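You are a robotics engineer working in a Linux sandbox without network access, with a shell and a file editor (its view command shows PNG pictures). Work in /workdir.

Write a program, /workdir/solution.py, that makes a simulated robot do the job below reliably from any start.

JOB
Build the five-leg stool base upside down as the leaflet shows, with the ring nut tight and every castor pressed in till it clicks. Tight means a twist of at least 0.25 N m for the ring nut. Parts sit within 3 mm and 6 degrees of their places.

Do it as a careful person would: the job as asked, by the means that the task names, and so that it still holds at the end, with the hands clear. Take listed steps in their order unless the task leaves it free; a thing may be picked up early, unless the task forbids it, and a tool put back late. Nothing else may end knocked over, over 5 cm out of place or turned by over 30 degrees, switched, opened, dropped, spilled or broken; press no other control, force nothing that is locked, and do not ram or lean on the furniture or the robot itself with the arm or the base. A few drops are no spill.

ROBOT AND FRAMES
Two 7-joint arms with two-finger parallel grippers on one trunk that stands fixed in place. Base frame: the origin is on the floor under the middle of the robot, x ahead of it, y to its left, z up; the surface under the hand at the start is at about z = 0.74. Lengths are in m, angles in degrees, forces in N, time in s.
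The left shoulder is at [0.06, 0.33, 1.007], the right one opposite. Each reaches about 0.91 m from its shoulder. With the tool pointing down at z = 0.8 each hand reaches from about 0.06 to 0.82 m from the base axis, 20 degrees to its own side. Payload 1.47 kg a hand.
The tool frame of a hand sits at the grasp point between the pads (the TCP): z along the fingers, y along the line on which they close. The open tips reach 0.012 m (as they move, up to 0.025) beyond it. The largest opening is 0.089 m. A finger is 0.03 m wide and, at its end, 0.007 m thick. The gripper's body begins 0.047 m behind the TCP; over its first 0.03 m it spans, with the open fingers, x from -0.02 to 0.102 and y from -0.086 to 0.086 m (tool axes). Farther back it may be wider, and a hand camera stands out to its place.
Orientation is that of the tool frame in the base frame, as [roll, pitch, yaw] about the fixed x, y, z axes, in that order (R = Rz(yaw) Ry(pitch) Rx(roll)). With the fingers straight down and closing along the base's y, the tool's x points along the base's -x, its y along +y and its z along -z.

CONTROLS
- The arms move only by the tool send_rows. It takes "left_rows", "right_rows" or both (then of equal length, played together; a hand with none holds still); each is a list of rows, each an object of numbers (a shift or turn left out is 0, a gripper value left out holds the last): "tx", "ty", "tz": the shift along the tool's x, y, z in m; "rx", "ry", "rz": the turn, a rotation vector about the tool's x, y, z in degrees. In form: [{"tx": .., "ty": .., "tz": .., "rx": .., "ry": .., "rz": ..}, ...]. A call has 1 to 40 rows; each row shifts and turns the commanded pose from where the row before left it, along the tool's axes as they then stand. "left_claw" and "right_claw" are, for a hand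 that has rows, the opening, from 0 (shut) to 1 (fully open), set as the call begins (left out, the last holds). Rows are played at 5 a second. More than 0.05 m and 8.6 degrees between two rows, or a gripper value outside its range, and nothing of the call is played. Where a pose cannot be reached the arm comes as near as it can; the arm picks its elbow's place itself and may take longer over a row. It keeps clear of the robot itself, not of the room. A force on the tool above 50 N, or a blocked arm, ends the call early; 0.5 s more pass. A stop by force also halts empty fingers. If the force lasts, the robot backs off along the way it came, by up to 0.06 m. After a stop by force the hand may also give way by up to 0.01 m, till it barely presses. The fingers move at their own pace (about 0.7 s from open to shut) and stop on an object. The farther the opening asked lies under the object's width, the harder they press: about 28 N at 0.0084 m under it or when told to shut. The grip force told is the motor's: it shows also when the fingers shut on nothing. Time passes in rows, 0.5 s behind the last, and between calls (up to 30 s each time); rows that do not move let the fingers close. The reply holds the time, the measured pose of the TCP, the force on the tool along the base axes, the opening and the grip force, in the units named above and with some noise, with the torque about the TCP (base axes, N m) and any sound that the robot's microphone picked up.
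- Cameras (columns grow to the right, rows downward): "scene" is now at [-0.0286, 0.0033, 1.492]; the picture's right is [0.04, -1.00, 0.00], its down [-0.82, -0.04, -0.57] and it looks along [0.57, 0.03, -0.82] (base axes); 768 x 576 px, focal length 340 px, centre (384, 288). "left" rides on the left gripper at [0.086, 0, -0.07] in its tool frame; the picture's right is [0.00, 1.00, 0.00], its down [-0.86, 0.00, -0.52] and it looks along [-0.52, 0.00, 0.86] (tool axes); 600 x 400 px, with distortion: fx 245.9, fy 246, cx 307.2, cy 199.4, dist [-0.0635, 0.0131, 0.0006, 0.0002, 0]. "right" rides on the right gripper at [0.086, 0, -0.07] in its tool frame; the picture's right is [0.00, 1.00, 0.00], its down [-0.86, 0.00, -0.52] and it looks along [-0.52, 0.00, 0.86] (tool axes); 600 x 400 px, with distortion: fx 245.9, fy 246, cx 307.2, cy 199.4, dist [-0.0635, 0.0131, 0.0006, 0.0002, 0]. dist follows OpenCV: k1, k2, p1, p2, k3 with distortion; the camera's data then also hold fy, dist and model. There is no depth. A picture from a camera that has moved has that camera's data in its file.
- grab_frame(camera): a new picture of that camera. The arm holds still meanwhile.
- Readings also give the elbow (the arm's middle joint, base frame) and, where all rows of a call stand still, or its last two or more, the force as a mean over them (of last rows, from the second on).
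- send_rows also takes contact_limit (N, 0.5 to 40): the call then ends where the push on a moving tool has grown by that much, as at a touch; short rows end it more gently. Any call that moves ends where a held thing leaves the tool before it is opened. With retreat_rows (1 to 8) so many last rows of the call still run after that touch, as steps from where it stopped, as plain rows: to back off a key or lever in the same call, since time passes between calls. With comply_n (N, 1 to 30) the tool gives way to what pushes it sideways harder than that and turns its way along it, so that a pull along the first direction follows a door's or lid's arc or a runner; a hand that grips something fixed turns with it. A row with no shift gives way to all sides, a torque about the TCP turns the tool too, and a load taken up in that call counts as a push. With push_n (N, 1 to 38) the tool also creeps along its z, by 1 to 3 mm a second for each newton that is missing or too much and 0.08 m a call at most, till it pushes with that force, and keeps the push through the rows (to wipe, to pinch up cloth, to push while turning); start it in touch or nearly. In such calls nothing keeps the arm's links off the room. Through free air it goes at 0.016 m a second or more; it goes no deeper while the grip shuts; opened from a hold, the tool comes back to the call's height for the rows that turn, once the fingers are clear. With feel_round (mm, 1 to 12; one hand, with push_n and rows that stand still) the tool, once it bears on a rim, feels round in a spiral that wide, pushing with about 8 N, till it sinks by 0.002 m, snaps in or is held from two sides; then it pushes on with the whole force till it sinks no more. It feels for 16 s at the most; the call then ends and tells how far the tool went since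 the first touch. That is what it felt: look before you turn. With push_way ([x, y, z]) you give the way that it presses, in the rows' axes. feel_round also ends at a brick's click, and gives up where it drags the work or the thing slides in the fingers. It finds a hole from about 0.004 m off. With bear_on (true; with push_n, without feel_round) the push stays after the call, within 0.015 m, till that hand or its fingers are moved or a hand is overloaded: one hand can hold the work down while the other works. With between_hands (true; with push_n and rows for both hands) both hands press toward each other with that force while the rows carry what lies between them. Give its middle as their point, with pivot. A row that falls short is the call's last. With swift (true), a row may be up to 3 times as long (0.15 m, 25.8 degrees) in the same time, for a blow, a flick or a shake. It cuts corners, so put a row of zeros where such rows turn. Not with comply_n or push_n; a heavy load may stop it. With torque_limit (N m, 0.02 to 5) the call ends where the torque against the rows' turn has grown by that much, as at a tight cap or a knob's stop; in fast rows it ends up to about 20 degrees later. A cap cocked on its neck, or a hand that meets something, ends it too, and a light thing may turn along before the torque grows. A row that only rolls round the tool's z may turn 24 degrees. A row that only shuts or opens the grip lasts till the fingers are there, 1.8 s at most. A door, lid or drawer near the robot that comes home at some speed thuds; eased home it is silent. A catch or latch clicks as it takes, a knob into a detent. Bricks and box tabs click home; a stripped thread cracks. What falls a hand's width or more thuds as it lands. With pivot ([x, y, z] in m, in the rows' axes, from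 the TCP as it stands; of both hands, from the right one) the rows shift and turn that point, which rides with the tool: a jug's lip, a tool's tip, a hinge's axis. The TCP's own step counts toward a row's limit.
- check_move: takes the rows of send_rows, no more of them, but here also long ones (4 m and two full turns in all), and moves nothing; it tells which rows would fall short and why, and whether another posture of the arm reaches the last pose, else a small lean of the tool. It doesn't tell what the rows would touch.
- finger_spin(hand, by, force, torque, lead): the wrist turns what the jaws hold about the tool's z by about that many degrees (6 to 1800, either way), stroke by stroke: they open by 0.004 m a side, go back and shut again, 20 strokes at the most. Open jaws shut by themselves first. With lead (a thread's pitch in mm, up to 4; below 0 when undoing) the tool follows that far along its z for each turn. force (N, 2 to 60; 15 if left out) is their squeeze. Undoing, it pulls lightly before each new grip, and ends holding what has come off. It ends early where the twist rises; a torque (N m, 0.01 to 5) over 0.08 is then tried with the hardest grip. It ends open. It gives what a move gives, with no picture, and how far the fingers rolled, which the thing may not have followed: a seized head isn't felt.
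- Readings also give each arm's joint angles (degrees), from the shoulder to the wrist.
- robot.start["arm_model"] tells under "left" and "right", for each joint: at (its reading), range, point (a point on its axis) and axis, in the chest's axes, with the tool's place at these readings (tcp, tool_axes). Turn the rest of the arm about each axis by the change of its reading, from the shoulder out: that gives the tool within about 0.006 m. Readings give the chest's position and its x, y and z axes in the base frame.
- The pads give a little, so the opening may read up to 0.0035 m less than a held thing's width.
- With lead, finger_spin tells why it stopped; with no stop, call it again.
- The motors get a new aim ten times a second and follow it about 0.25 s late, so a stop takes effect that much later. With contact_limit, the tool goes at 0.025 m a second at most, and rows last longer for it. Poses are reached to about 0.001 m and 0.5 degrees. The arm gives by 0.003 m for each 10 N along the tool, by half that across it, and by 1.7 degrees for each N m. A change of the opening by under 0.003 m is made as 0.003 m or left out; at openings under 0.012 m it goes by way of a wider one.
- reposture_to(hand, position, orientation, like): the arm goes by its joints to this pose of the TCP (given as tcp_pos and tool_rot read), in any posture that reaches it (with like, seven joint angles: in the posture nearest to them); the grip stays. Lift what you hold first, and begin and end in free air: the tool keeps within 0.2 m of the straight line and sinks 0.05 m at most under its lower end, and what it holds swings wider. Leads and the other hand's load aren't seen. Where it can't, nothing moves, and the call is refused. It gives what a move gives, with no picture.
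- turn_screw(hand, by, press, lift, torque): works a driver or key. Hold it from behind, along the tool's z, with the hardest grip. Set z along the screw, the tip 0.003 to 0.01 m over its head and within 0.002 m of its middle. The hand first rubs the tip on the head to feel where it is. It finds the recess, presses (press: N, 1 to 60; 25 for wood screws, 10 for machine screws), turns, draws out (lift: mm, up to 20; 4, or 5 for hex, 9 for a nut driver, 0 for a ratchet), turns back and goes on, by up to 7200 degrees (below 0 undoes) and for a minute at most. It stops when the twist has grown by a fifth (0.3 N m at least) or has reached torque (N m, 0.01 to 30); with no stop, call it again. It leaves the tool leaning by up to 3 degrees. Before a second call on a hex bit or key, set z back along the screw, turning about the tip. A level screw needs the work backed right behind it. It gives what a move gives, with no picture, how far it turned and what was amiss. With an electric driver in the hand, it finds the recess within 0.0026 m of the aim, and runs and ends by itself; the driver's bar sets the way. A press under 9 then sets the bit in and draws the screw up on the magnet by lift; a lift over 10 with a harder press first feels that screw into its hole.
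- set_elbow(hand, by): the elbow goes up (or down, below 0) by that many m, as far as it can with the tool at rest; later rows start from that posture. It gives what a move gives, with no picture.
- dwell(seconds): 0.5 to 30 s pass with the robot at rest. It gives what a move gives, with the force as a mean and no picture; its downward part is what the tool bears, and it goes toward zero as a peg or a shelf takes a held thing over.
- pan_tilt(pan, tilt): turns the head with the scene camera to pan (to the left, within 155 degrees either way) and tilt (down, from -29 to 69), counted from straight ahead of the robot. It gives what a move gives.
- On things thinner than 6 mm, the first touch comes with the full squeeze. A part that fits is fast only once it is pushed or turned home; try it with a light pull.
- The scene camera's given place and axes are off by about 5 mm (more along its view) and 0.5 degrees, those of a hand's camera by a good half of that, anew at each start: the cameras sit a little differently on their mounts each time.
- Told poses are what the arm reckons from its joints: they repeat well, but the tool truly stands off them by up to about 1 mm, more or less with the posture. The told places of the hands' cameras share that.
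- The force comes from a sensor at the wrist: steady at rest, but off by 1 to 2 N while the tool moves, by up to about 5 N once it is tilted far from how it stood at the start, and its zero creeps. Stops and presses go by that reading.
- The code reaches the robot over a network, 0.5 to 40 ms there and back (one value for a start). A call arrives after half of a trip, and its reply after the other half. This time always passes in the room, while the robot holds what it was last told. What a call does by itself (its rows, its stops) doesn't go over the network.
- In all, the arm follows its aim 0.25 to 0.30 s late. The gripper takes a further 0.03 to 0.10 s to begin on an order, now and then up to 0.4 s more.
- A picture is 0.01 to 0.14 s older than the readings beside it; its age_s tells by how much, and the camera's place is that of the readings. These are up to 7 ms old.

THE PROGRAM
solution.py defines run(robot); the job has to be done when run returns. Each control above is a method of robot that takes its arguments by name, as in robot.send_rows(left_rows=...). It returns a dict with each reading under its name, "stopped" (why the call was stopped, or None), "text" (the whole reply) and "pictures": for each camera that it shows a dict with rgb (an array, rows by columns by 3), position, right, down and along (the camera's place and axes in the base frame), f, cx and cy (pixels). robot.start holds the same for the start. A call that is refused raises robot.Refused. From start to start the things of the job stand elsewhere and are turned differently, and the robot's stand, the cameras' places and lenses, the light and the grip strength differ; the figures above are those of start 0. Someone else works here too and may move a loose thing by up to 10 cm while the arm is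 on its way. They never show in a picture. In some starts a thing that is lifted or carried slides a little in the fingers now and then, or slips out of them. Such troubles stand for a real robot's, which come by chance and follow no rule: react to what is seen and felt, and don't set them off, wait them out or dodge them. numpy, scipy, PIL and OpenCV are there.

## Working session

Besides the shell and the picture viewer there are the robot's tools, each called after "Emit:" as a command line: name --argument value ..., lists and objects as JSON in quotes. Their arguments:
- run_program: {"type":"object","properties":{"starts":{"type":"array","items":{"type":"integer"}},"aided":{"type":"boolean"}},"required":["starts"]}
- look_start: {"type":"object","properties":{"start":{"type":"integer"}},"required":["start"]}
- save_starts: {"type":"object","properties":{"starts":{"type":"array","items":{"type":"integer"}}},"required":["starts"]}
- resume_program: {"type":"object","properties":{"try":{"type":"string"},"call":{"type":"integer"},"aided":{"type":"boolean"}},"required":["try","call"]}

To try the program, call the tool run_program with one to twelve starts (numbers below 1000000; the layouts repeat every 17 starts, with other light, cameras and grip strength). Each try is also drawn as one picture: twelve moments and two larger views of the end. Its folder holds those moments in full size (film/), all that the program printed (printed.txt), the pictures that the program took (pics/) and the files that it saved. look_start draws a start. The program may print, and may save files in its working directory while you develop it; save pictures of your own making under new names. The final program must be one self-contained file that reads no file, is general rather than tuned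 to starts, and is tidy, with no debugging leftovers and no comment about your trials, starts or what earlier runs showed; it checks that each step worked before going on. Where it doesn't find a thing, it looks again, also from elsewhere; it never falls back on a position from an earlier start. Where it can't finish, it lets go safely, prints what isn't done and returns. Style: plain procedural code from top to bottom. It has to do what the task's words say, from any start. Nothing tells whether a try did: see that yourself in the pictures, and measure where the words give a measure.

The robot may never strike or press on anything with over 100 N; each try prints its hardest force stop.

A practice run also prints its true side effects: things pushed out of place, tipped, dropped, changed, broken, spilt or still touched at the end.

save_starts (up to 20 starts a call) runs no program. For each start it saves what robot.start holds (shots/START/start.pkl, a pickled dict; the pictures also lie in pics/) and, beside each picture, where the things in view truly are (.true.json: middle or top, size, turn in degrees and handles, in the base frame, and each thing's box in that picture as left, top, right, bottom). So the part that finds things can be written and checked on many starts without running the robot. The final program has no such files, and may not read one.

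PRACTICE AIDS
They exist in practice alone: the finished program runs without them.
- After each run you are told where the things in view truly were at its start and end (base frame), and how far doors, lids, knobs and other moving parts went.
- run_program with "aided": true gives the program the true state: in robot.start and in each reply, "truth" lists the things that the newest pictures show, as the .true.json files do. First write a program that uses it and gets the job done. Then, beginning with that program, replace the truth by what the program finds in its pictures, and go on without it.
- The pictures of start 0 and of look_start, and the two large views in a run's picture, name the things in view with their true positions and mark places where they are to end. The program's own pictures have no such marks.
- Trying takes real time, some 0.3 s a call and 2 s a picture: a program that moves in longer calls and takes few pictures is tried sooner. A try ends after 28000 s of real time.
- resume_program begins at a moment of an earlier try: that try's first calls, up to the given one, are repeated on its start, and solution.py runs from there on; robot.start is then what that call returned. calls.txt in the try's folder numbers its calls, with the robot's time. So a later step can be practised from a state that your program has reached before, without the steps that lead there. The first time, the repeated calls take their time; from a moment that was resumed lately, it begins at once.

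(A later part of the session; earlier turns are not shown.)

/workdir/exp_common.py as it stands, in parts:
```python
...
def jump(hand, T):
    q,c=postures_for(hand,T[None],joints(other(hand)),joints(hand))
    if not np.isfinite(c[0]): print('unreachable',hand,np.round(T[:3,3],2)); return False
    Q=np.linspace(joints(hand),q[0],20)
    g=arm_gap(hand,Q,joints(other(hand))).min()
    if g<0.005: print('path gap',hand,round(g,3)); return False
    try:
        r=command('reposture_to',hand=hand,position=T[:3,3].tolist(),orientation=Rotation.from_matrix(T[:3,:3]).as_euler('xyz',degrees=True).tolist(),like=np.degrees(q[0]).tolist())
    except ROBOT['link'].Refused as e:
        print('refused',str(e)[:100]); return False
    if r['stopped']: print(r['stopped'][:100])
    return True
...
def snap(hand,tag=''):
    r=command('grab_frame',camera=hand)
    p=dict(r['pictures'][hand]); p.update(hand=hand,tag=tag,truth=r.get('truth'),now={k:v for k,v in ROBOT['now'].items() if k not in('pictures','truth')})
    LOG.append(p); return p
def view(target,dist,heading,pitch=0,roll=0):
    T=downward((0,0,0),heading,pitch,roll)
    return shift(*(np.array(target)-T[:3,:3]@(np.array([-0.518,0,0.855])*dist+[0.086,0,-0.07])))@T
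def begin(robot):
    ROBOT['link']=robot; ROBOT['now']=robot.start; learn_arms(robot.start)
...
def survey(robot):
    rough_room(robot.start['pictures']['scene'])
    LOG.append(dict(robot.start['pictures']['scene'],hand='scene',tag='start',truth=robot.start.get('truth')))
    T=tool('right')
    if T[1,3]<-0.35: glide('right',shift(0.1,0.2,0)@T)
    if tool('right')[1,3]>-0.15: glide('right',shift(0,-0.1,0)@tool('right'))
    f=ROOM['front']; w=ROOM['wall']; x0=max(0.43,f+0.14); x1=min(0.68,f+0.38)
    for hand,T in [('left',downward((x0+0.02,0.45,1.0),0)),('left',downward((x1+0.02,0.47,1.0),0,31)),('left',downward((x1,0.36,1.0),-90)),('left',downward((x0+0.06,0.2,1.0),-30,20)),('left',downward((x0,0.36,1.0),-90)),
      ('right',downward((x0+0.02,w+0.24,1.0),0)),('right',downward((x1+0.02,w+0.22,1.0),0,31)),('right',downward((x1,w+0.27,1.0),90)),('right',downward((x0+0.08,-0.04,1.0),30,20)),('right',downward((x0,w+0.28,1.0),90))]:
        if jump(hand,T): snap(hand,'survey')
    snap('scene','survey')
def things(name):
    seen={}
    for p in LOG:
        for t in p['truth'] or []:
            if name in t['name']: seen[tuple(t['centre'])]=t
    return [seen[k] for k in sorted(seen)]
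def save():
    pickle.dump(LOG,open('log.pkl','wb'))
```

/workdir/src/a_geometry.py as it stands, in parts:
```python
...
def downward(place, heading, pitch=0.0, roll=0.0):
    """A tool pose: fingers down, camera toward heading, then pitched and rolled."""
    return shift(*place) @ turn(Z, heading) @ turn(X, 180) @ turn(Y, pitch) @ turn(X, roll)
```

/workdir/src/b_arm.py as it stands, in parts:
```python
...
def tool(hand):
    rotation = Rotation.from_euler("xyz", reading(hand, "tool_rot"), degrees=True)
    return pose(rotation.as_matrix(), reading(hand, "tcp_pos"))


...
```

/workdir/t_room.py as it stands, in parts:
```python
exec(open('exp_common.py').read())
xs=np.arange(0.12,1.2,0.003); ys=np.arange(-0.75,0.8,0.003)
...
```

View /workdir/v/a.png

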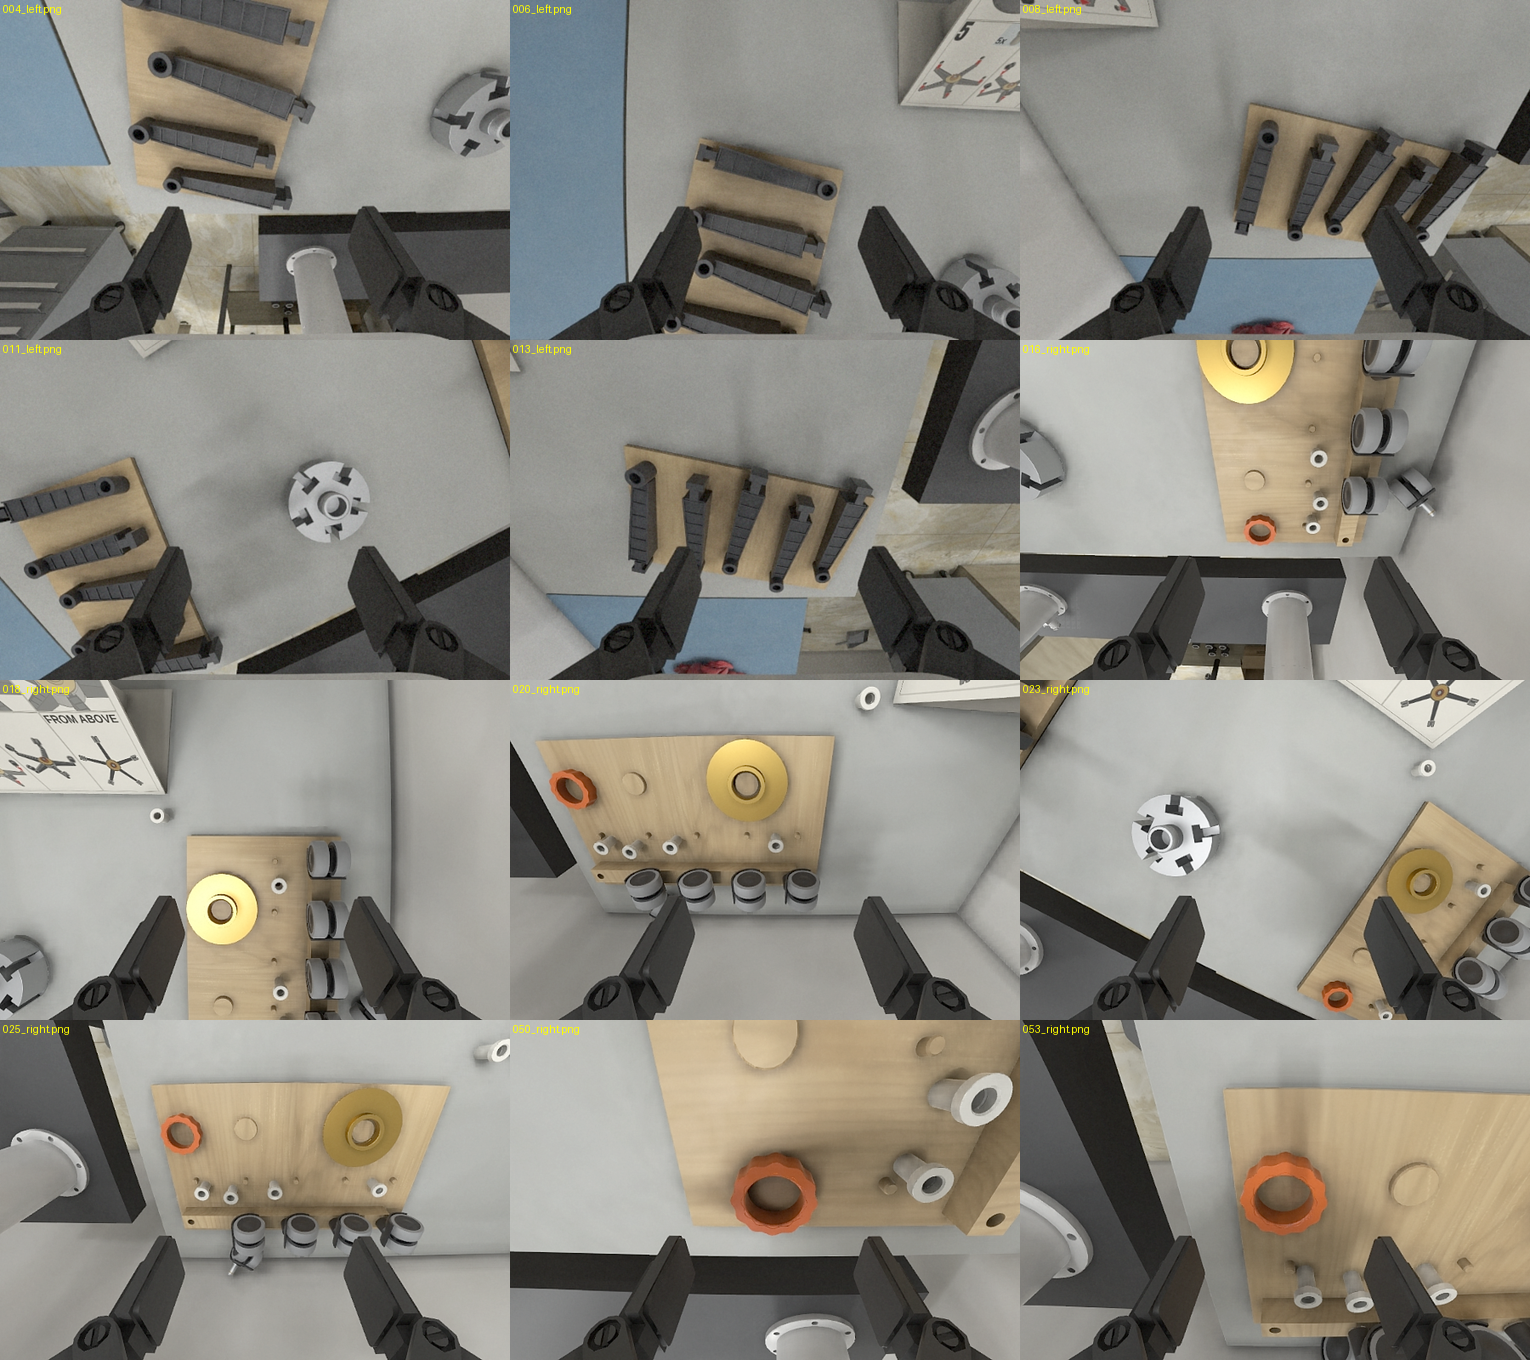

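View /workdir/v/b.png

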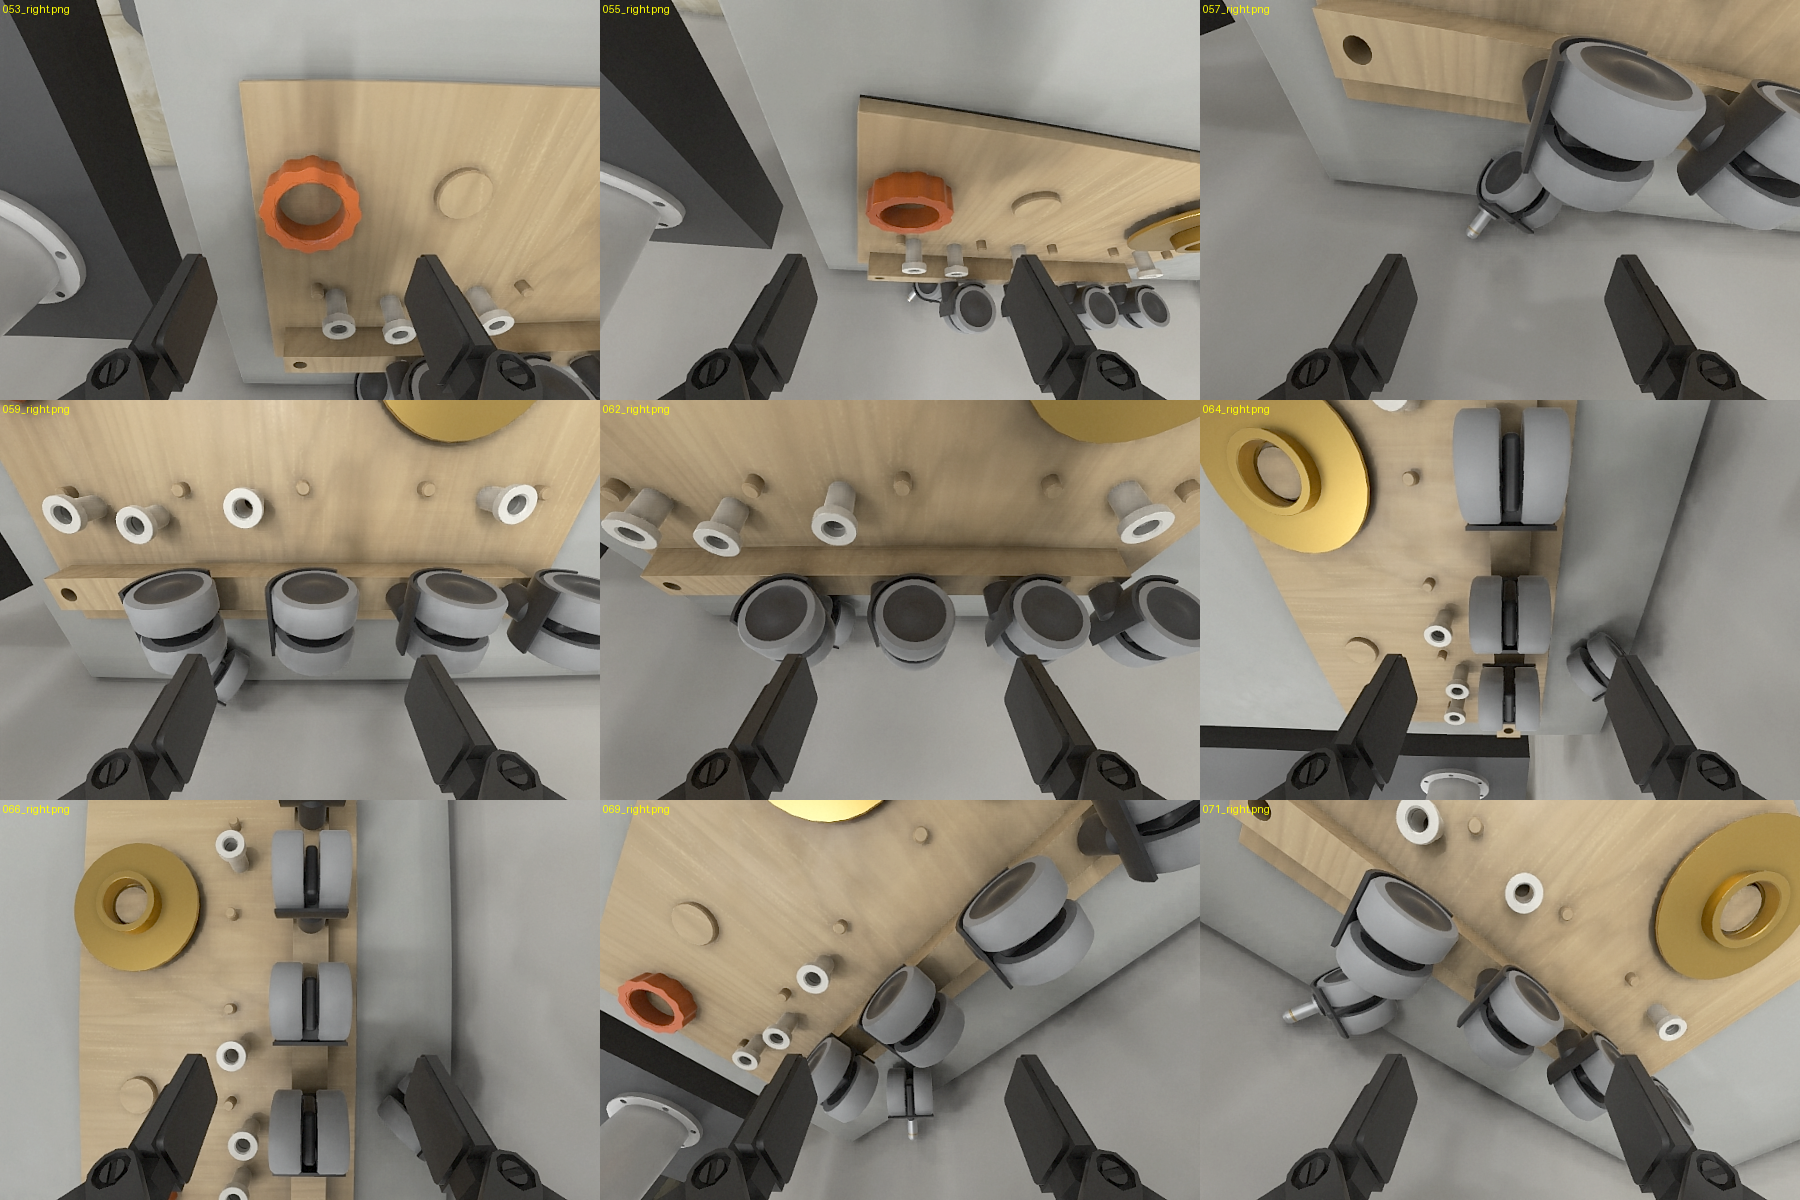

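```bash
cd /workdir; python3 - <<'EOF'
s=open('exp_common.py').read()
s=s.replace("('left',downward((x1,0.36,1.0),-90))","('left',downward((x1,0.42,1.0),-90))").replace("('left',downward((x0,0.36,1.0),-90))","('left',downward((x0,0.42,1.0),-90))")
s=s.replace("('right',downward((x1+0.02,w+0.22,1.0),0,31)),","('right',downward((x0,w+0.19,1.0),-90,20)),('right',downward((x1,w+0.19,1.0),-90,20)),('right',downward((x1+0.02,w+0.22,1.0),0,31)),")
s=s.replace("""print('unreachable',hand,np.round(T[:3,3],2)); ""","")
open('exp_common.py','w').write(s)
EOF
cat > solution.py <<'EOF'
exec(open('/workdir/exp_common.py').read())
def run(robot):
    begin(robot); survey(robot)
    hub=np.array(things('hub')[0]['centre'])+[0,0,0.013]
    for hand,sg in (('right',1),('left',-1)):
        home=tool(hand)
        for h,pt in ((30,0),(30,31),(120,0),(-60,0)):
            if jump(hand,view(hub,0.21,h*sg,pt)): snap(hand,'hub')
        jump(hand,home)
    done=set()
    for t in things(''):
        if t['tilt']>15 and t['name'] not in done and t['centre'][1]>ROOM['wall']+0.12:
            done.add(t['name'])
            hand='left' if 'leg' in t['name'] else 'right'
            for h,pt in ((-90,0),(-30,0),(0,31),(30,-20),(90,0),(130,-20)):
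                T=view(t['centre'],0.2,h,pt)
                if T[1,3]>ROOM['wall']+0.11 and jump(hand,T): snap(hand,t['name'])
    save()
EOF
```

```text
(no output)
```

Emit:
run_program --starts '[0,2,3,5,7,8,9,11,12,13,14,16]' --aided true

```text
start 0: the program ran to its end; ended at 63 s after 44 calls; force stops 0; side effects: none; picture: runs/006_start0/film.png
truly, at the start (base frame, m): slotted hub middle [0.444, 0.114, 0.777], turned 144.0 degrees; locking plate middle [0.575, -0.272, 0.768], turned -90.0 degrees; base leg middle [0.319, 0.511, 0.775], turned 80.0 degrees; socket insert middle [0.332, -0.368, 0.767], turned -10.0 degrees; base leg middle [0.405, 0.54, 0.775], turned 77.0 degrees; socket insert middle [0.378, -0.376, 0.767], turned -123.0 degrees; base leg middle [0.486, 0.489, 0.775], turned 71.0 degrees; socket insert middle [0.449, -0.367, 0.767], turned -149.0 degrees; base leg middle [0.569, 0.502, 0.775], turned 77.0 degrees; socket insert middle [0.726, -0.168, 0.755], turned 6.0 degrees; base leg middle [0.662, 0.48, 0.775], turned -107.0 degrees; socket insert middle [0.617, -0.363, 0.767], turned 46.0 degrees; ring nut middle [0.311, -0.277, 0.761], turned 162.0 degrees; grey castor middle [0.389, -0.53, 0.774], turned 49.0 degrees; grey castor middle [0.405, -0.428, 0.796], turned 0.0 degrees; grey castor middle [0.489, -0.428, 0.796], turned 0.0 degrees
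truly, at the end (base frame, m): slotted hub middle [0.444, 0.114, 0.777], turned 144.0 degrees; locking plate middle [0.575, -0.272, 0.768], turned -90.0 degrees; base leg middle [0.319, 0.511, 0.775], turned 80.0 degrees; socket insert middle [0.332, -0.368, 0.767], turned -10.0 degrees; base leg middle [0.405, 0.54, 0.775], turned 77.0 degrees; socket insert middle [0.378, -0.376, 0.767], turned -123.0 degrees; base leg middle [0.486, 0.489, 0.775], turned 71.0 degrees; socket insert middle [0.449, -0.367, 0.767], turned -149.0 degrees; base leg middle [0.569, 0.502, 0.775], turned 77.0 degrees; socket insert middle [0.726, -0.168, 0.755], turned 6.0 degrees; base leg middle [0.662, 0.48, 0.775], turned -107.0 degrees; socket insert middle [0.617, -0.363, 0.767], turned 46.0 degrees; ring nut middle [0.311, -0.277, 0.761], turned 162.0 degrees; grey castor middle [0.389, -0.53, 0.774], turned 49.0 degrees; grey castor middle [0.405, -0.428, 0.796], turned 0.0 degrees; grey castor middle [0.489, -0.428, 0.796], turned 0.0 degrees

start 2: the program ran to its end; ended at 86 s after 64 calls; force stops 0; side effects: none; picture: runs/006_start2/film.png
truly, at the start (base frame, m): slotted hub middle [0.457, 0.141, 0.777], turned -135.0 degrees; locking plate middle [0.575, -0.222, 0.768], turned -90.0 degrees; base leg middle [0.275, 0.572, 0.775], turned 67.0 degrees; socket insert middle [0.318, -0.288, 0.762], turned -55.0 degrees; base leg middle [0.372, 0.548, 0.775], turned 90.0 degrees; socket insert middle [0.401, -0.308, 0.767], turned -90.0 degrees; base leg middle [0.453, 0.588, 0.775], turned 87.0 degrees; socket insert middle [0.244, -0.319, 0.75], turned 80.0 degrees; base leg middle [0.54, 0.549, 0.775], turned 90.0 degrees; socket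 insert middle [0.579, -0.324, 0.767], turned -76.0 degrees; base leg middle [0.66, 0.408, 0.773], turned 66.0 degrees; socket insert middle [0.662, -0.116, 0.75], turned -175.0 degrees; ring nut middle [0.288, -0.161, 0.758], turned -163.0 degrees; grey castor middle [0.328, -0.343, 0.787], turned -83.0 degrees; grey castor middle [0.413, -0.371, 0.791], turned -87.0 degrees; grey castor middle [0.489, -0.378, 0.796], turned 0.0 degrees
truly, at the end (base frame, m): slotted hub middle [0.457, 0.141, 0.777], turned -135.0 degrees; locking plate middle [0.575, -0.222, 0.768], turned -90.0 degrees; base leg middle [0.275, 0.572, 0.775], turned 67.0 degrees; socket insert middle [0.318, -0.288, 0.762], turned -55.0 degrees; base leg middle [0.372, 0.548, 0.775], turned 90.0 degrees; socket insert middle [0.401, -0.308, 0.767], turned -90.0 degrees; base leg middle [0.453, 0.588, 0.775], turned 87.0 degrees; socket insert middle [0.244, -0.319, 0.75], turned 80.0 degrees; base leg middle [0.54, 0.549, 0.775], turned 90.0 degrees; socket insert middle [0.579, -0.324, 0.767], turned -76.0 degrees; base leg middle [0.66, 0.408, 0.773], turned 66.0 degrees; socket insert middle [0.662, -0.116, 0.75], turned -175.0 degrees; ring nut middle [0.288, -0.161, 0.758], turned -163.0 degrees; grey castor middle [0.328, -0.343, 0.787], turned -83.0 degrees; grey castor middle [0.413, -0.371, 0.791], turned -87.0 degrees; grey castor middle [0.489, -0.378, 0.796], turned 0.0 degrees

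start 3: the program ran to its end; ended at 76 s after 54 calls; force stops 0; side effects: none; picture: runs/006_start3/film.png
truly, at the start (base frame, m): slotted hub middle [0.643, 0.039, 0.777], turned -60.0 degrees; locking plate middle [0.675, -0.272, 0.768], turned -90.0 degrees; base leg middle [0.394, 0.509, 0.775], turned 84.0 degrees; socket insert middle [0.417, -0.358, 0.767], turned -90.0 degrees; base leg middle [0.51, 0.5, 0.775], turned 94.0 degrees; socket insert middle [0.501, -0.358, 0.767], turned -90.0 degrees; base leg middle [0.594, 0.506, 0.775], turned 94.0 degrees; socket insert middle [0.585, -0.358, 0.767], turned -90.0 degrees; base leg middle [0.678, 0.512, 0.775], turned 94.0 degrees; socket insert middle [0.777, -0.161, 0.755], turned -152.0 degrees; base leg middle [0.8, 0.435, 0.775], turned 54.0 degrees; socket insert middle [0.732, -0.366, 0.767], turned 85.0 degrees; ring nut middle [0.545, -0.202, 0.759], turned -41.0 degrees; grey castor middle [0.464, -0.52, 0.774], turned 148.0 degrees; grey castor middle [0.505, -0.428, 0.796], turned 0.0 degrees; grey castor middle [0.589, -0.428, 0.796], turned 0.0 degrees
truly, at the end (base frame, m): slotted hub middle [0.643, 0.039, 0.777], turned -60.0 degrees; locking plate middle [0.675, -0.272, 0.768], turned -90.0 degrees; base leg middle [0.394, 0.509, 0.775], turned 84.0 degrees; socket insert middle [0.417, -0.358, 0.767], turned -90.0 degrees; base leg middle [0.51, 0.5, 0.775], turned 94.0 degrees; socket insert middle [0.501, -0.358, 0.767], turned -90.0 degrees; base leg middle [0.594, 0.506, 0.775], turned 94.0 degrees; socket insert middle [0.585, -0.358, 0.767], turned -90.0 degrees; base leg middle [0.678, 0.512, 0.775], turned 94.0 degrees; socket insert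 middle [0.777, -0.161, 0.755], turned -152.0 degrees; base leg middle [0.8, 0.435, 0.775], turned 54.0 degrees; socket insert middle [0.732, -0.366, 0.767], turned 85.0 degrees; ring nut middle [0.545, -0.202, 0.759], turned -41.0 degrees; grey castor middle [0.464, -0.52, 0.774], turned 148.0 degrees; grey castor middle [0.505, -0.428, 0.796], turned 0.0 degrees; grey castor middle [0.589, -0.428, 0.796], turned 0.0 degrees

start 5: the program ran to its end; ended at 55 s after 38 calls; force stops 0; side effects: none; picture: runs/006_start5/film.png
truly, at the start (base frame, m): slotted hub middle [0.684, 0.073, 0.777], turned -60.0 degrees; locking plate middle [0.725, -0.272, 0.768], turned -90.0 degrees; base leg middle [0.454, 0.518, 0.775], turned -60.0 degrees; socket insert middle [0.438, -0.351, 0.767], turned 147.0 degrees; base leg middle [0.563, 0.541, 0.775], turned 85.0 degrees; socket insert middle [0.503, -0.367, 0.767], turned 172.0 degrees; base leg middle [0.538, 0.318, 0.763], turned 2.0 degrees; socket insert middle [0.635, -0.358, 0.767], turned -90.0 degrees; base leg middle [0.719, 0.493, 0.775], turned 87.0 degrees; socket insert middle [0.832, -0.187, 0.755], turned -16.0 degrees; base leg middle [0.875, 0.496, 0.772], turned -32.0 degrees; socket insert middle [0.673, -0.368, 0.767], turned 74.0 degrees; ring nut middle [0.46, -0.212, 0.761], turned -89.0 degrees; grey castor middle [0.435, -0.47, 0.778], turned -9.0 degrees; grey castor middle [0.553, -0.46, 0.776], turned 56.0 degrees; grey castor middle [0.639, -0.428, 0.796], turned 0.0 degrees
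truly, at the end (base frame, m): slotted hub middle [0.684, 0.073, 0.777], turned -60.0 degrees; locking plate middle [0.725, -0.272, 0.768], turned -90.0 degrees; base leg middle [0.454, 0.518, 0.775], turned -60.0 degrees; socket insert middle [0.438, -0.351, 0.767], turned 147.0 degrees; base leg middle [0.563, 0.541, 0.775], turned 85.0 degrees; socket insert middle [0.503, -0.367, 0.767], turned 172.0 degrees; base leg middle [0.538, 0.318, 0.763], turned 2.0 degrees; socket insert middle [0.635, -0.358, 0.767], turned -90.0 degrees; base leg middle [0.719, 0.493, 0.775], turned 87.0 degrees; socket insert middle [0.832, -0.187, 0.755], turned -16.0 degrees; base leg middle [0.875, 0.496, 0.772], turned -32.0 degrees; socket insert middle [0.673, -0.368, 0.767], turned 74.0 degrees; ring nut middle [0.46, -0.212, 0.761], turned -89.0 degrees; grey castor middle [0.435, -0.47, 0.778], turned -9.0 degrees; grey castor middle [0.553, -0.46, 0.776], turned 56.0 degrees; grey castor middle [0.639, -0.428, 0.796], turned 0.0 degrees

start 7: the program ran to its end; ended at 51 s after 38 calls; force stops 0; side effects: none; picture: runs/006_start7/film.png
truly, at the start (base frame, m): slotted hub middle [0.617, 0.142, 0.777], turned 64.0 degrees; locking plate middle [0.725, -0.222, 0.768], turned -90.0 degrees; base leg middle [0.428, 0.409, 0.772], turned 72.0 degrees; socket insert middle [0.447, -0.331, 0.767], turned 1.0 degrees; base leg middle [0.524, 0.561, 0.775], turned 90.0 degrees; socket insert middle [0.51, -0.307, 0.767], turned -114.0 degrees; base leg middle [0.606, 0.39, 0.763], turned -164.0 degrees; socket insert middle [0.583, -0.307, 0.767], turned 38.0 degrees; base leg middle [0.692, 0.562, 0.775], turned 90.0 degrees; socket insert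 middle [0.719, -0.308, 0.767], turned -90.0 degrees; base leg middle [0.855, 0.592, 0.77], turned -125.0 degrees; socket insert middle [0.758, -0.323, 0.767], turned -7.0 degrees; ring nut middle [0.611, -0.099, 0.749], turned -33.0 degrees; grey castor middle [0.411, -0.405, 0.772], turned 1.0 degrees; grey castor middle [0.555, -0.378, 0.796], turned 0.0 degrees; grey castor middle [0.639, -0.378, 0.796], turned 0.0 degrees
truly, at the end (base frame, m): slotted hub middle [0.617, 0.142, 0.777], turned 64.0 degrees; locking plate middle [0.725, -0.222, 0.768], turned -90.0 degrees; base leg middle [0.428, 0.409, 0.772], turned 72.0 degrees; socket insert middle [0.447, -0.331, 0.767], turned 1.0 degrees; base leg middle [0.524, 0.561, 0.775], turned 90.0 degrees; socket insert middle [0.51, -0.307, 0.767], turned -114.0 degrees; base leg middle [0.606, 0.39, 0.763], turned -164.0 degrees; socket insert middle [0.583, -0.307, 0.767], turned 38.0 degrees; base leg middle [0.692, 0.562, 0.775], turned 90.0 degrees; socket insert middle [0.719, -0.308, 0.767], turned -90.0 degrees; base leg middle [0.855, 0.592, 0.77], turned -125.0 degrees; socket insert middle [0.758, -0.323, 0.767], turned -7.0 degrees; ring nut middle [0.611, -0.099, 0.749], turned -33.0 degrees; grey castor middle [0.411, -0.405, 0.772], turned 1.0 degrees; grey castor middle [0.555, -0.378, 0.796], turned 0.0 degrees; grey castor middle [0.639, -0.378, 0.796], turned 0.0 degrees

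start 8: the program ran to its end; ended at 81 s after 59 calls; force stops 0; side effects: none; picture: runs/006_start8/film.png
truly, at the start (base frame, m): slotted hub middle [0.552, -0.028, 0.777], turned 164.0 degrees; locking plate middle [0.668, -0.334, 0.768], turned -92.0 degrees; base leg middle [0.42, 0.311, 0.772], turned 83.0 degrees; socket insert middle [0.407, -0.412, 0.767], turned -92.0 degrees; base leg middle [0.478, 0.461, 0.775], turned 90.0 degrees; socket insert middle [0.524, -0.41, 0.767], turned -115.0 degrees; base leg middle [0.562, 0.461, 0.775], turned 90.0 degrees; socket insert middle [0.575, -0.417, 0.767], turned -92.0 degrees; base leg middle [0.646, 0.461, 0.775], turned 90.0 degrees; socket insert middle [0.77, -0.313, 0.767], turned 171.0 degrees; base leg middle [0.749, 0.41, 0.775], turned 117.0 degrees; socket insert middle [0.771, -0.233, 0.755], turned -107.0 degrees; ring nut middle [0.383, -0.259, 0.758], turned -38.0 degrees; grey castor middle [0.379, -0.526, 0.777], turned 36.0 degrees; grey castor middle [0.471, -0.5, 0.791], turned 87.0 degrees; grey castor middle [0.578, -0.501, 0.791], turned 58.0 degrees
truly, at the end (base frame, m): slotted hub middle [0.552, -0.028, 0.777], turned 164.0 degrees; locking plate middle [0.668, -0.334, 0.768], turned -92.0 degrees; base leg middle [0.42, 0.311, 0.772], turned 83.0 degrees; socket insert middle [0.407, -0.412, 0.767], turned -92.0 degrees; base leg middle [0.478, 0.461, 0.775], turned 90.0 degrees; socket insert middle [0.524, -0.41, 0.767], turned -115.0 degrees; base leg middle [0.562, 0.461, 0.775], turned 90.0 degrees; socket insert middle [0.575, -0.417, 0.767], turned -92.0 degrees; base leg middle [0.646, 0.461, 0.775], turned 90.0 degrees; socket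 insert middle [0.77, -0.313, 0.767], turned 171.0 degrees; base leg middle [0.749, 0.41, 0.775], turned 117.0 degrees; socket insert middle [0.771, -0.233, 0.755], turned -107.0 degrees; ring nut middle [0.383, -0.259, 0.758], turned -38.0 degrees; grey castor middle [0.379, -0.526, 0.777], turned 36.0 degrees; grey castor middle [0.471, -0.5, 0.791], turned 87.0 degrees; grey castor middle [0.578, -0.501, 0.791], turned 58.0 degrees

start 9: the program ran to its end; ended at 35 s after 23 calls; force stops 0; side effects: none; picture: runs/006_start9/film.png
truly, at the start (base frame, m): slotted hub middle [0.558, 0.021, 0.777], turned 157.0 degrees; locking plate middle [0.544, -0.275, 0.768], turned -91.0 degrees; base leg middle [0.28, 0.503, 0.775], turned 116.0 degrees; socket insert middle [0.285, -0.357, 0.767], turned -91.0 degrees; base leg middle [0.382, 0.498, 0.775], turned 91.0 degrees; socket insert middle [0.369, -0.358, 0.767], turned -91.0 degrees; base leg middle [0.348, 0.353, 0.763], turned 1.0 degrees; socket insert middle [0.453, -0.36, 0.767], turned -91.0 degrees; base leg middle [0.521, 0.516, 0.775], turned 107.0 degrees; socket insert middle [0.554, -0.365, 0.767], turned 163.0 degrees; base leg middle [0.692, 0.323, 0.756], turned -3.0 degrees; socket insert middle [0.664, -0.239, 0.767], turned 96.0 degrees; ring nut middle [0.324, -0.261, 0.761], turned -24.0 degrees; grey castor middle [0.288, -0.427, 0.796], turned -1.0 degrees; grey castor middle [0.372, -0.428, 0.796], turned -1.0 degrees; grey castor middle [0.456, -0.43, 0.796], turned -1.0 degrees
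truly, at the end (base frame, m): slotted hub middle [0.558, 0.021, 0.777], turned 157.0 degrees; locking plate middle [0.544, -0.275, 0.768], turned -91.0 degrees; base leg middle [0.28, 0.503, 0.775], turned 116.0 degrees; socket insert middle [0.285, -0.357, 0.767], turned -91.0 degrees; base leg middle [0.382, 0.498, 0.775], turned 91.0 degrees; socket insert middle [0.369, -0.358, 0.767], turned -91.0 degrees; base leg middle [0.348, 0.353, 0.763], turned 1.0 degrees; socket insert middle [0.453, -0.36, 0.767], turned -91.0 degrees; base leg middle [0.521, 0.516, 0.775], turned 107.0 degrees; socket insert middle [0.554, -0.365, 0.767], turned 163.0 degrees; base leg middle [0.692, 0.323, 0.756], turned -3.0 degrees; socket insert middle [0.664, -0.239, 0.767], turned 96.0 degrees; ring nut middle [0.324, -0.261, 0.761], turned -24.0 degrees; grey castor middle [0.288, -0.427, 0.796], turned -1.0 degrees; grey castor middle [0.372, -0.428, 0.796], turned -1.0 degrees; grey castor middle [0.456, -0.43, 0.796], turned -1.0 degrees
path gap right -0.016
path gap right -0.016
path gap right -0.016
path gap right -0.016
path gap right -0.016
path gap right -0.016
path gap right -0.016
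path gap right -0.016
path gap right -0.016
path gap right -0.016
path gap right -0.016
path gap right -0.016

start 11: the program ran to its end; ended at 65 s after 44 calls; force stops 0; side effects: none; picture: runs/006_start11/film.png
truly, at the start (base frame, m): slotted hub middle [0.399, 0.015, 0.777], turned 12.0 degrees; locking plate middle [0.534, -0.288, 0.768], turned -89.0 degrees; base leg middle [0.326, 0.468, 0.775], turned 77.0 degrees; socket insert middle [0.278, -0.38, 0.767], turned -89.0 degrees; base leg middle [0.366, 0.308, 0.763], turned 3.0 degrees; socket insert middle [0.362, -0.378, 0.767], turned -89.0 degrees; base leg middle [0.439, 0.508, 0.775], turned 95.0 degrees; socket insert middle [0.446, -0.376, 0.767], turned -89.0 degrees; base leg middle [0.539, 0.514, 0.775], turned 99.0 degrees; socket insert middle [0.623, -0.234, 0.767], turned -31.0 degrees; base leg middle [0.707, 0.413, 0.763], turned 86.0 degrees; socket insert middle [0.459, -0.184, 0.755], turned 104.0 degrees; ring nut middle [0.32, -0.163, 0.749], turned 71.0 degrees; grey castor middle [0.289, -0.441, 0.791], turned -89.0 degrees; grey castor middle [0.368, -0.448, 0.796], turned 2.0 degrees; grey castor middle [0.452, -0.446, 0.796], turned 2.0 degrees
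truly, at the end (base frame, m): slotted hub middle [0.399, 0.015, 0.777], turned 12.0 degrees; locking plate middle [0.534, -0.288, 0.768], turned -89.0 degrees; base leg middle [0.326, 0.468, 0.775], turned 77.0 degrees; socket insert middle [0.278, -0.38, 0.767], turned -89.0 degrees; base leg middle [0.366, 0.308, 0.763], turned 3.0 degrees; socket insert middle [0.362, -0.378, 0.767], turned -89.0 degrees; base leg middle [0.439, 0.508, 0.775], turned 95.0 degrees; socket insert middle [0.446, -0.376, 0.767], turned -89.0 degrees; base leg middle [0.539, 0.514, 0.775], turned 99.0 degrees; socket insert middle [0.623, -0.234, 0.767], turned -31.0 degrees; base leg middle [0.707, 0.413, 0.763], turned 86.0 degrees; socket insert middle [0.459, -0.184, 0.755], turned 104.0 degrees; ring nut middle [0.32, -0.163, 0.749], turned 71.0 degrees; grey castor middle [0.289, -0.441, 0.791], turned -89.0 degrees; grey castor middle [0.368, -0.448, 0.796], turned 2.0 degrees; grey castor middle [0.452, -0.446, 0.796], turned 2.0 degrees

start 12: the program ran to its end; ended at 53 s after 38 calls; force stops 0; side effects: none; picture: runs/006_start12/film.png
truly, at the start (base frame, m): slotted hub middle [0.689, 0.089, 0.777], turned -21.0 degrees; locking plate middle [0.725, -0.322, 0.768], turned -90.0 degrees; base leg middle [0.456, 0.454, 0.775], turned 91.0 degrees; socket insert middle [0.596, -0.415, 0.767], turned -104.0 degrees; base leg middle [0.529, 0.276, 0.77], turned 88.0 degrees; socket insert middle [0.526, -0.404, 0.767], turned -22.0 degrees; base leg middle [0.596, 0.367, 0.775], turned 90.0 degrees; socket insert middle [0.635, -0.408, 0.767], turned -90.0 degrees; base leg middle [0.708, 0.459, 0.775], turned 91.0 degrees; socket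 insert middle [0.799, -0.425, 0.767], turned 92.0 degrees; base leg middle [0.845, 0.477, 0.773], turned -71.0 degrees; socket insert middle [0.805, -0.231, 0.755], turned 18.0 degrees; ring nut middle [0.433, -0.393, 0.761], turned -162.0 degrees; grey castor middle [0.455, -0.569, 0.768], turned -49.0 degrees; grey castor middle [0.55, -0.484, 0.791], turned 87.0 degrees; grey castor middle [0.639, -0.478, 0.796], turned 0.0 degrees
truly, at the end (base frame, m): slotted hub middle [0.689, 0.089, 0.777], turned -21.0 degrees; locking plate middle [0.725, -0.322, 0.768], turned -90.0 degrees; base leg middle [0.456, 0.454, 0.775], turned 91.0 degrees; socket insert middle [0.596, -0.415, 0.767], turned -104.0 degrees; base leg middle [0.529, 0.276, 0.77], turned 88.0 degrees; socket insert middle [0.526, -0.404, 0.767], turned -22.0 degrees; base leg middle [0.596, 0.367, 0.775], turned 90.0 degrees; socket insert middle [0.635, -0.408, 0.767], turned -90.0 degrees; base leg middle [0.708, 0.459, 0.775], turned 91.0 degrees; socket insert middle [0.799, -0.425, 0.767], turned 92.0 degrees; base leg middle [0.845, 0.477, 0.773], turned -71.0 degrees; socket insert middle [0.805, -0.231, 0.755], turned 18.0 degrees; ring nut middle [0.433, -0.393, 0.761], turned -162.0 degrees; grey castor middle [0.455, -0.569, 0.768], turned -49.0 degrees; grey castor middle [0.55, -0.484, 0.791], turned 87.0 degrees; grey castor middle [0.639, -0.478, 0.796], turned 0.0 degrees

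start 13: the program ran to its end; ended at 75 s after 54 calls; force stops 0; side effects: none; picture: runs/006_start13/film.png
truly, at the start (base frame, m): slotted hub middle [0.498, 0.089, 0.777], turned -24.0 degrees; locking plate middle [0.625, -0.222, 0.768], turned -90.0 degrees; base leg middle [0.349, 0.489, 0.775], turned 97.0 degrees; socket insert middle [0.348, -0.309, 0.767], turned 154.0 degrees; base leg middle [0.432, 0.5, 0.775], turned 97.0 degrees; socket insert middle [0.492, -0.308, 0.767], turned -157.0 degrees; base leg middle [0.516, 0.51, 0.775], turned 97.0 degrees; socket insert middle [0.535, -0.308, 0.767], turned -90.0 degrees; base leg middle [0.599, 0.52, 0.775], turned 97.0 degrees; socket insert middle [0.712, -0.131, 0.755], turned -161.0 degrees; base leg middle [0.783, 0.457, 0.77], turned 171.0 degrees; socket insert middle [0.721, -0.223, 0.767], turned -172.0 degrees; ring nut middle [0.544, -0.092, 0.749], turned -153.0 degrees; grey castor middle [0.371, -0.378, 0.796], turned 0.0 degrees; grey castor middle [0.411, -0.306, 0.776], turned 135.0 degrees; grey castor middle [0.539, -0.378, 0.796], turned 0.0 degrees
truly, at the end (base frame, m): slotted hub middle [0.498, 0.089, 0.777], turned -24.0 degrees; locking plate middle [0.625, -0.222, 0.768], turned -90.0 degrees; base leg middle [0.349, 0.489, 0.775], turned 97.0 degrees; socket insert middle [0.348, -0.309, 0.767], turned 154.0 degrees; base leg middle [0.432, 0.5, 0.775], turned 97.0 degrees; socket insert middle [0.492, -0.308, 0.767], turned -157.0 degrees; base leg middle [0.516, 0.51, 0.775], turned 97.0 degrees; socket insert middle [0.535, -0.308, 0.767], turned -90.0 degrees; base leg middle [0.599, 0.52, 0.775], turned 97.0 degrees; socket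 insert middle [0.712, -0.131, 0.755], turned -161.0 degrees; base leg middle [0.783, 0.457, 0.77], turned 171.0 degrees; socket insert middle [0.721, -0.223, 0.767], turned -172.0 degrees; ring nut middle [0.544, -0.092, 0.749], turned -153.0 degrees; grey castor middle [0.371, -0.378, 0.796], turned 0.0 degrees; grey castor middle [0.411, -0.306, 0.776], turned 135.0 degrees; grey castor middle [0.539, -0.378, 0.796], turned 0.0 degrees

start 14: the program ran to its end; ended at 66 s after 50 calls; force stops 0; side effects: none; picture: runs/006_start14/film.png
truly, at the start (base frame, m): slotted hub middle [0.675, 0.069, 0.777], turned -118.0 degrees; locking plate middle [0.707, -0.22, 0.768], turned -87.0 degrees; base leg middle [0.418, 0.469, 0.775], turned 108.0 degrees; socket insert middle [0.453, -0.319, 0.767], turned -87.0 degrees; base leg middle [0.542, 0.523, 0.775], turned 95.0 degrees; socket insert middle [0.537, -0.315, 0.767], turned -87.0 degrees; base leg middle [0.619, 0.484, 0.775], turned 98.0 degrees; socket insert middle [0.586, -0.32, 0.767], turned 145.0 degrees; base leg middle [0.705, 0.463, 0.775], turned 79.0 degrees; socket insert middle [0.818, -0.177, 0.767], turned 154.0 degrees; base leg middle [0.84, 0.498, 0.773], turned 123.0 degrees; socket insert middle [0.729, -0.307, 0.767], turned 127.0 degrees; ring nut middle [0.552, -0.155, 0.758], turned 124.0 degrees; grey castor middle [0.483, -0.484, 0.779], turned 105.0 degrees; grey castor middle [0.545, -0.385, 0.796], turned 3.0 degrees; grey castor middle [0.629, -0.38, 0.796], turned 3.0 degrees
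truly, at the end (base frame, m): slotted hub middle [0.675, 0.069, 0.777], turned -118.0 degrees; locking plate middle [0.707, -0.22, 0.768], turned -87.0 degrees; base leg middle [0.418, 0.469, 0.775], turned 108.0 degrees; socket insert middle [0.453, -0.319, 0.767], turned -87.0 degrees; base leg middle [0.542, 0.523, 0.775], turned 95.0 degrees; socket insert middle [0.537, -0.315, 0.767], turned -87.0 degrees; base leg middle [0.619, 0.484, 0.775], turned 98.0 degrees; socket insert middle [0.586, -0.32, 0.767], turned 145.0 degrees; base leg middle [0.705, 0.463, 0.775], turned 79.0 degrees; socket insert middle [0.818, -0.177, 0.767], turned 154.0 degrees; base leg middle [0.84, 0.498, 0.773], turned 123.0 degrees; socket insert middle [0.729, -0.307, 0.767], turned 127.0 degrees; ring nut middle [0.552, -0.155, 0.758], turned 124.0 degrees; grey castor middle [0.483, -0.484, 0.779], turned 105.0 degrees; grey castor middle [0.545, -0.385, 0.796], turned 3.0 degrees; grey castor middle [0.629, -0.38, 0.796], turned 3.0 degrees

start 16: the program ran to its end; ended at 53 s after 38 calls; force stops 0; side effects: none; picture: runs/006_start16/film.png
truly, at the start (base frame, m): slotted hub middle [0.542, 0.199, 0.777], turned -167.0 degrees; locking plate middle [0.616, -0.221, 0.768], turned -89.0 degrees; base leg middle [0.361, 0.482, 0.775], turned 92.0 degrees; socket insert middle [0.389, -0.327, 0.767], turned -88.0 degrees; base leg middle [0.445, 0.485, 0.775], turned 92.0 degrees; socket insert middle [0.471, -0.31, 0.767], turned 24.0 degrees; base leg middle [0.538, 0.477, 0.775], turned 87.0 degrees; socket insert middle [0.528, -0.309, 0.767], turned -89.0 degrees; base leg middle [0.612, 0.491, 0.775], turned 92.0 degrees; socket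 insert middle [0.569, -0.303, 0.767], turned 91.0 degrees; base leg middle [0.696, 0.494, 0.775], turned 92.0 degrees; socket insert middle [0.696, -0.305, 0.767], turned -89.0 degrees; ring nut middle [0.325, -0.099, 0.749], turned 175.0 degrees; grey castor middle [0.366, -0.383, 0.796], turned 2.0 degrees; grey castor middle [0.45, -0.381, 0.796], turned 2.0 degrees; grey castor middle [0.53, -0.389, 0.791], turned 54.0 degrees
truly, at the end (base frame, m): slotted hub middle [0.542, 0.199, 0.777], turned -167.0 degrees; locking plate middle [0.616, -0.221, 0.768], turned -89.0 degrees; base leg middle [0.361, 0.482, 0.775], turned 92.0 degrees; socket insert middle [0.389, -0.327, 0.767], turned -88.0 degrees; base leg middle [0.445, 0.485, 0.775], turned 92.0 degrees; socket insert middle [0.471, -0.31, 0.767], turned 24.0 degrees; base leg middle [0.538, 0.477, 0.775], turned 87.0 degrees; socket insert middle [0.528, -0.309, 0.767], turned -89.0 degrees; base leg middle [0.612, 0.491, 0.775], turned 92.0 degrees; socket insert middle [0.569, -0.303, 0.767], turned 91.0 degrees; base leg middle [0.696, 0.494, 0.775], turned 92.0 degrees; socket insert middle [0.696, -0.305, 0.767], turned -89.0 degrees; ring nut middle [0.325, -0.099, 0.749], turned 175.0 degrees; grey castor middle [0.366, -0.383, 0.796], turned 2.0 degrees; grey castor middle [0.45, -0.381, 0.796], turned 2.0 degrees; grey castor middle [0.53, -0.389, 0.791], turned 54.0 degrees
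```

```bash
cd /workdir; ls runs
```

```text
002_start0
003_start0
004_start0
004_start10
005_start0
006_start0
006_start11
006_start12
006_start13
006_start14
006_start16
006_start2
006_start3
006_start5
006_start7
006_start8
006_start9
```

```bash
cd /workdir
cat > dv.py <<'EOF'
import pickle, json, glob, sys, time
for f in sorted(glob.glob('/workdir/src/[a-z]_*.py')): exec(compile(open(f).read(),f,'exec'))
def load(s,run='006'): return pickle.load(open(f'/workdir/runs/{run}_start{s}/log.pkl','rb'))
def loadpic(f):
    d=json.load(open(f[:-4]+'.json')); d={k:(np.array(v) if isinstance(v,list) else v) for k,v in d.items()}
    d['rgb']=cv2.imread(f)[:,:,::-1].copy(); d['hand']=f[:-4].split('_')[-1]; return d
def things(L,name):
    seen={}
    for p in L:
        for t in p['truth'] or []:
            if name in t['name']: seen[tuple(t['centre'])]=t
    return [seen[k] for k in sorted(seen)]
def gam(rgb,g=0.7): return (255*(rgb[:,:,::-1]/255.)**g).astype(np.uint8)
def grid(ims,cols,out):
    h=max(i.shape[0] for i in ims); w=max(i.shape[1] for i in ims)
    M=np.zeros((h*((len(ims)+cols-1)//cols),w*cols,3),np.uint8)
    for k,i in enumerate(ims): M[k//cols*h:k//cols*h+i.shape[0],k%cols*w:k%cols*w+i.shape[1]]=i
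    cv2.imwrite(out,M)
def rawproj(p,P):
    P=P-p['position']; z=P@p['along']; x=P@p['right']/z; y=P@p['down']/z
    if 'dist' in p:
        k1,k2,p1,p2,k3=p['dist']; r=x*x+y*y; g=1+k1*r+k2*r*r
        x,y=x*g+2*p1*x*y+p2*(r+2*x*x),y*g+p1*(r+2*y*y)+2*p2*x*y
    return np.stack([x*p['f']+p['cx'],y*p.get('fy',p['f'])+p['cy']],-1)
def crop(p,c,size,px=400):
    uv=rawproj(p,np.array(c)); h=size*p['f']/((np.array(c)-p['position'])@p['along'])/2; s=px/(2*h)
    M=np.array([[s,0,px/2-s*uv[0]],[0,s,px/2-s*uv[1]]]); return cv2.warpAffine(gam(p['rgb']),M,(px,px),flags=cv2.INTER_CUBIC)
EOF
python3 - <<'EOF'
exec(open('/workdir/dv.py').read())
ims=[]
for s,n in ((13,'castor'),(2,'castor'),(2,'insert')):
    L=load(s); t=[t for t in things(L,n) if t['tilt']>15][0]
    ps=[p for p in L if n in p['tag']]
    if s==2 and n=='insert': t=[t for t in things(L,n) if t['tilt']>15][0]
    ims+=[crop(p,t['centre'],0.12 if n=='castor' else 0.06,380) for p in ps][:5]
grid(ims,4,'v/a.png')
EOF
```

```text
(no output)
```

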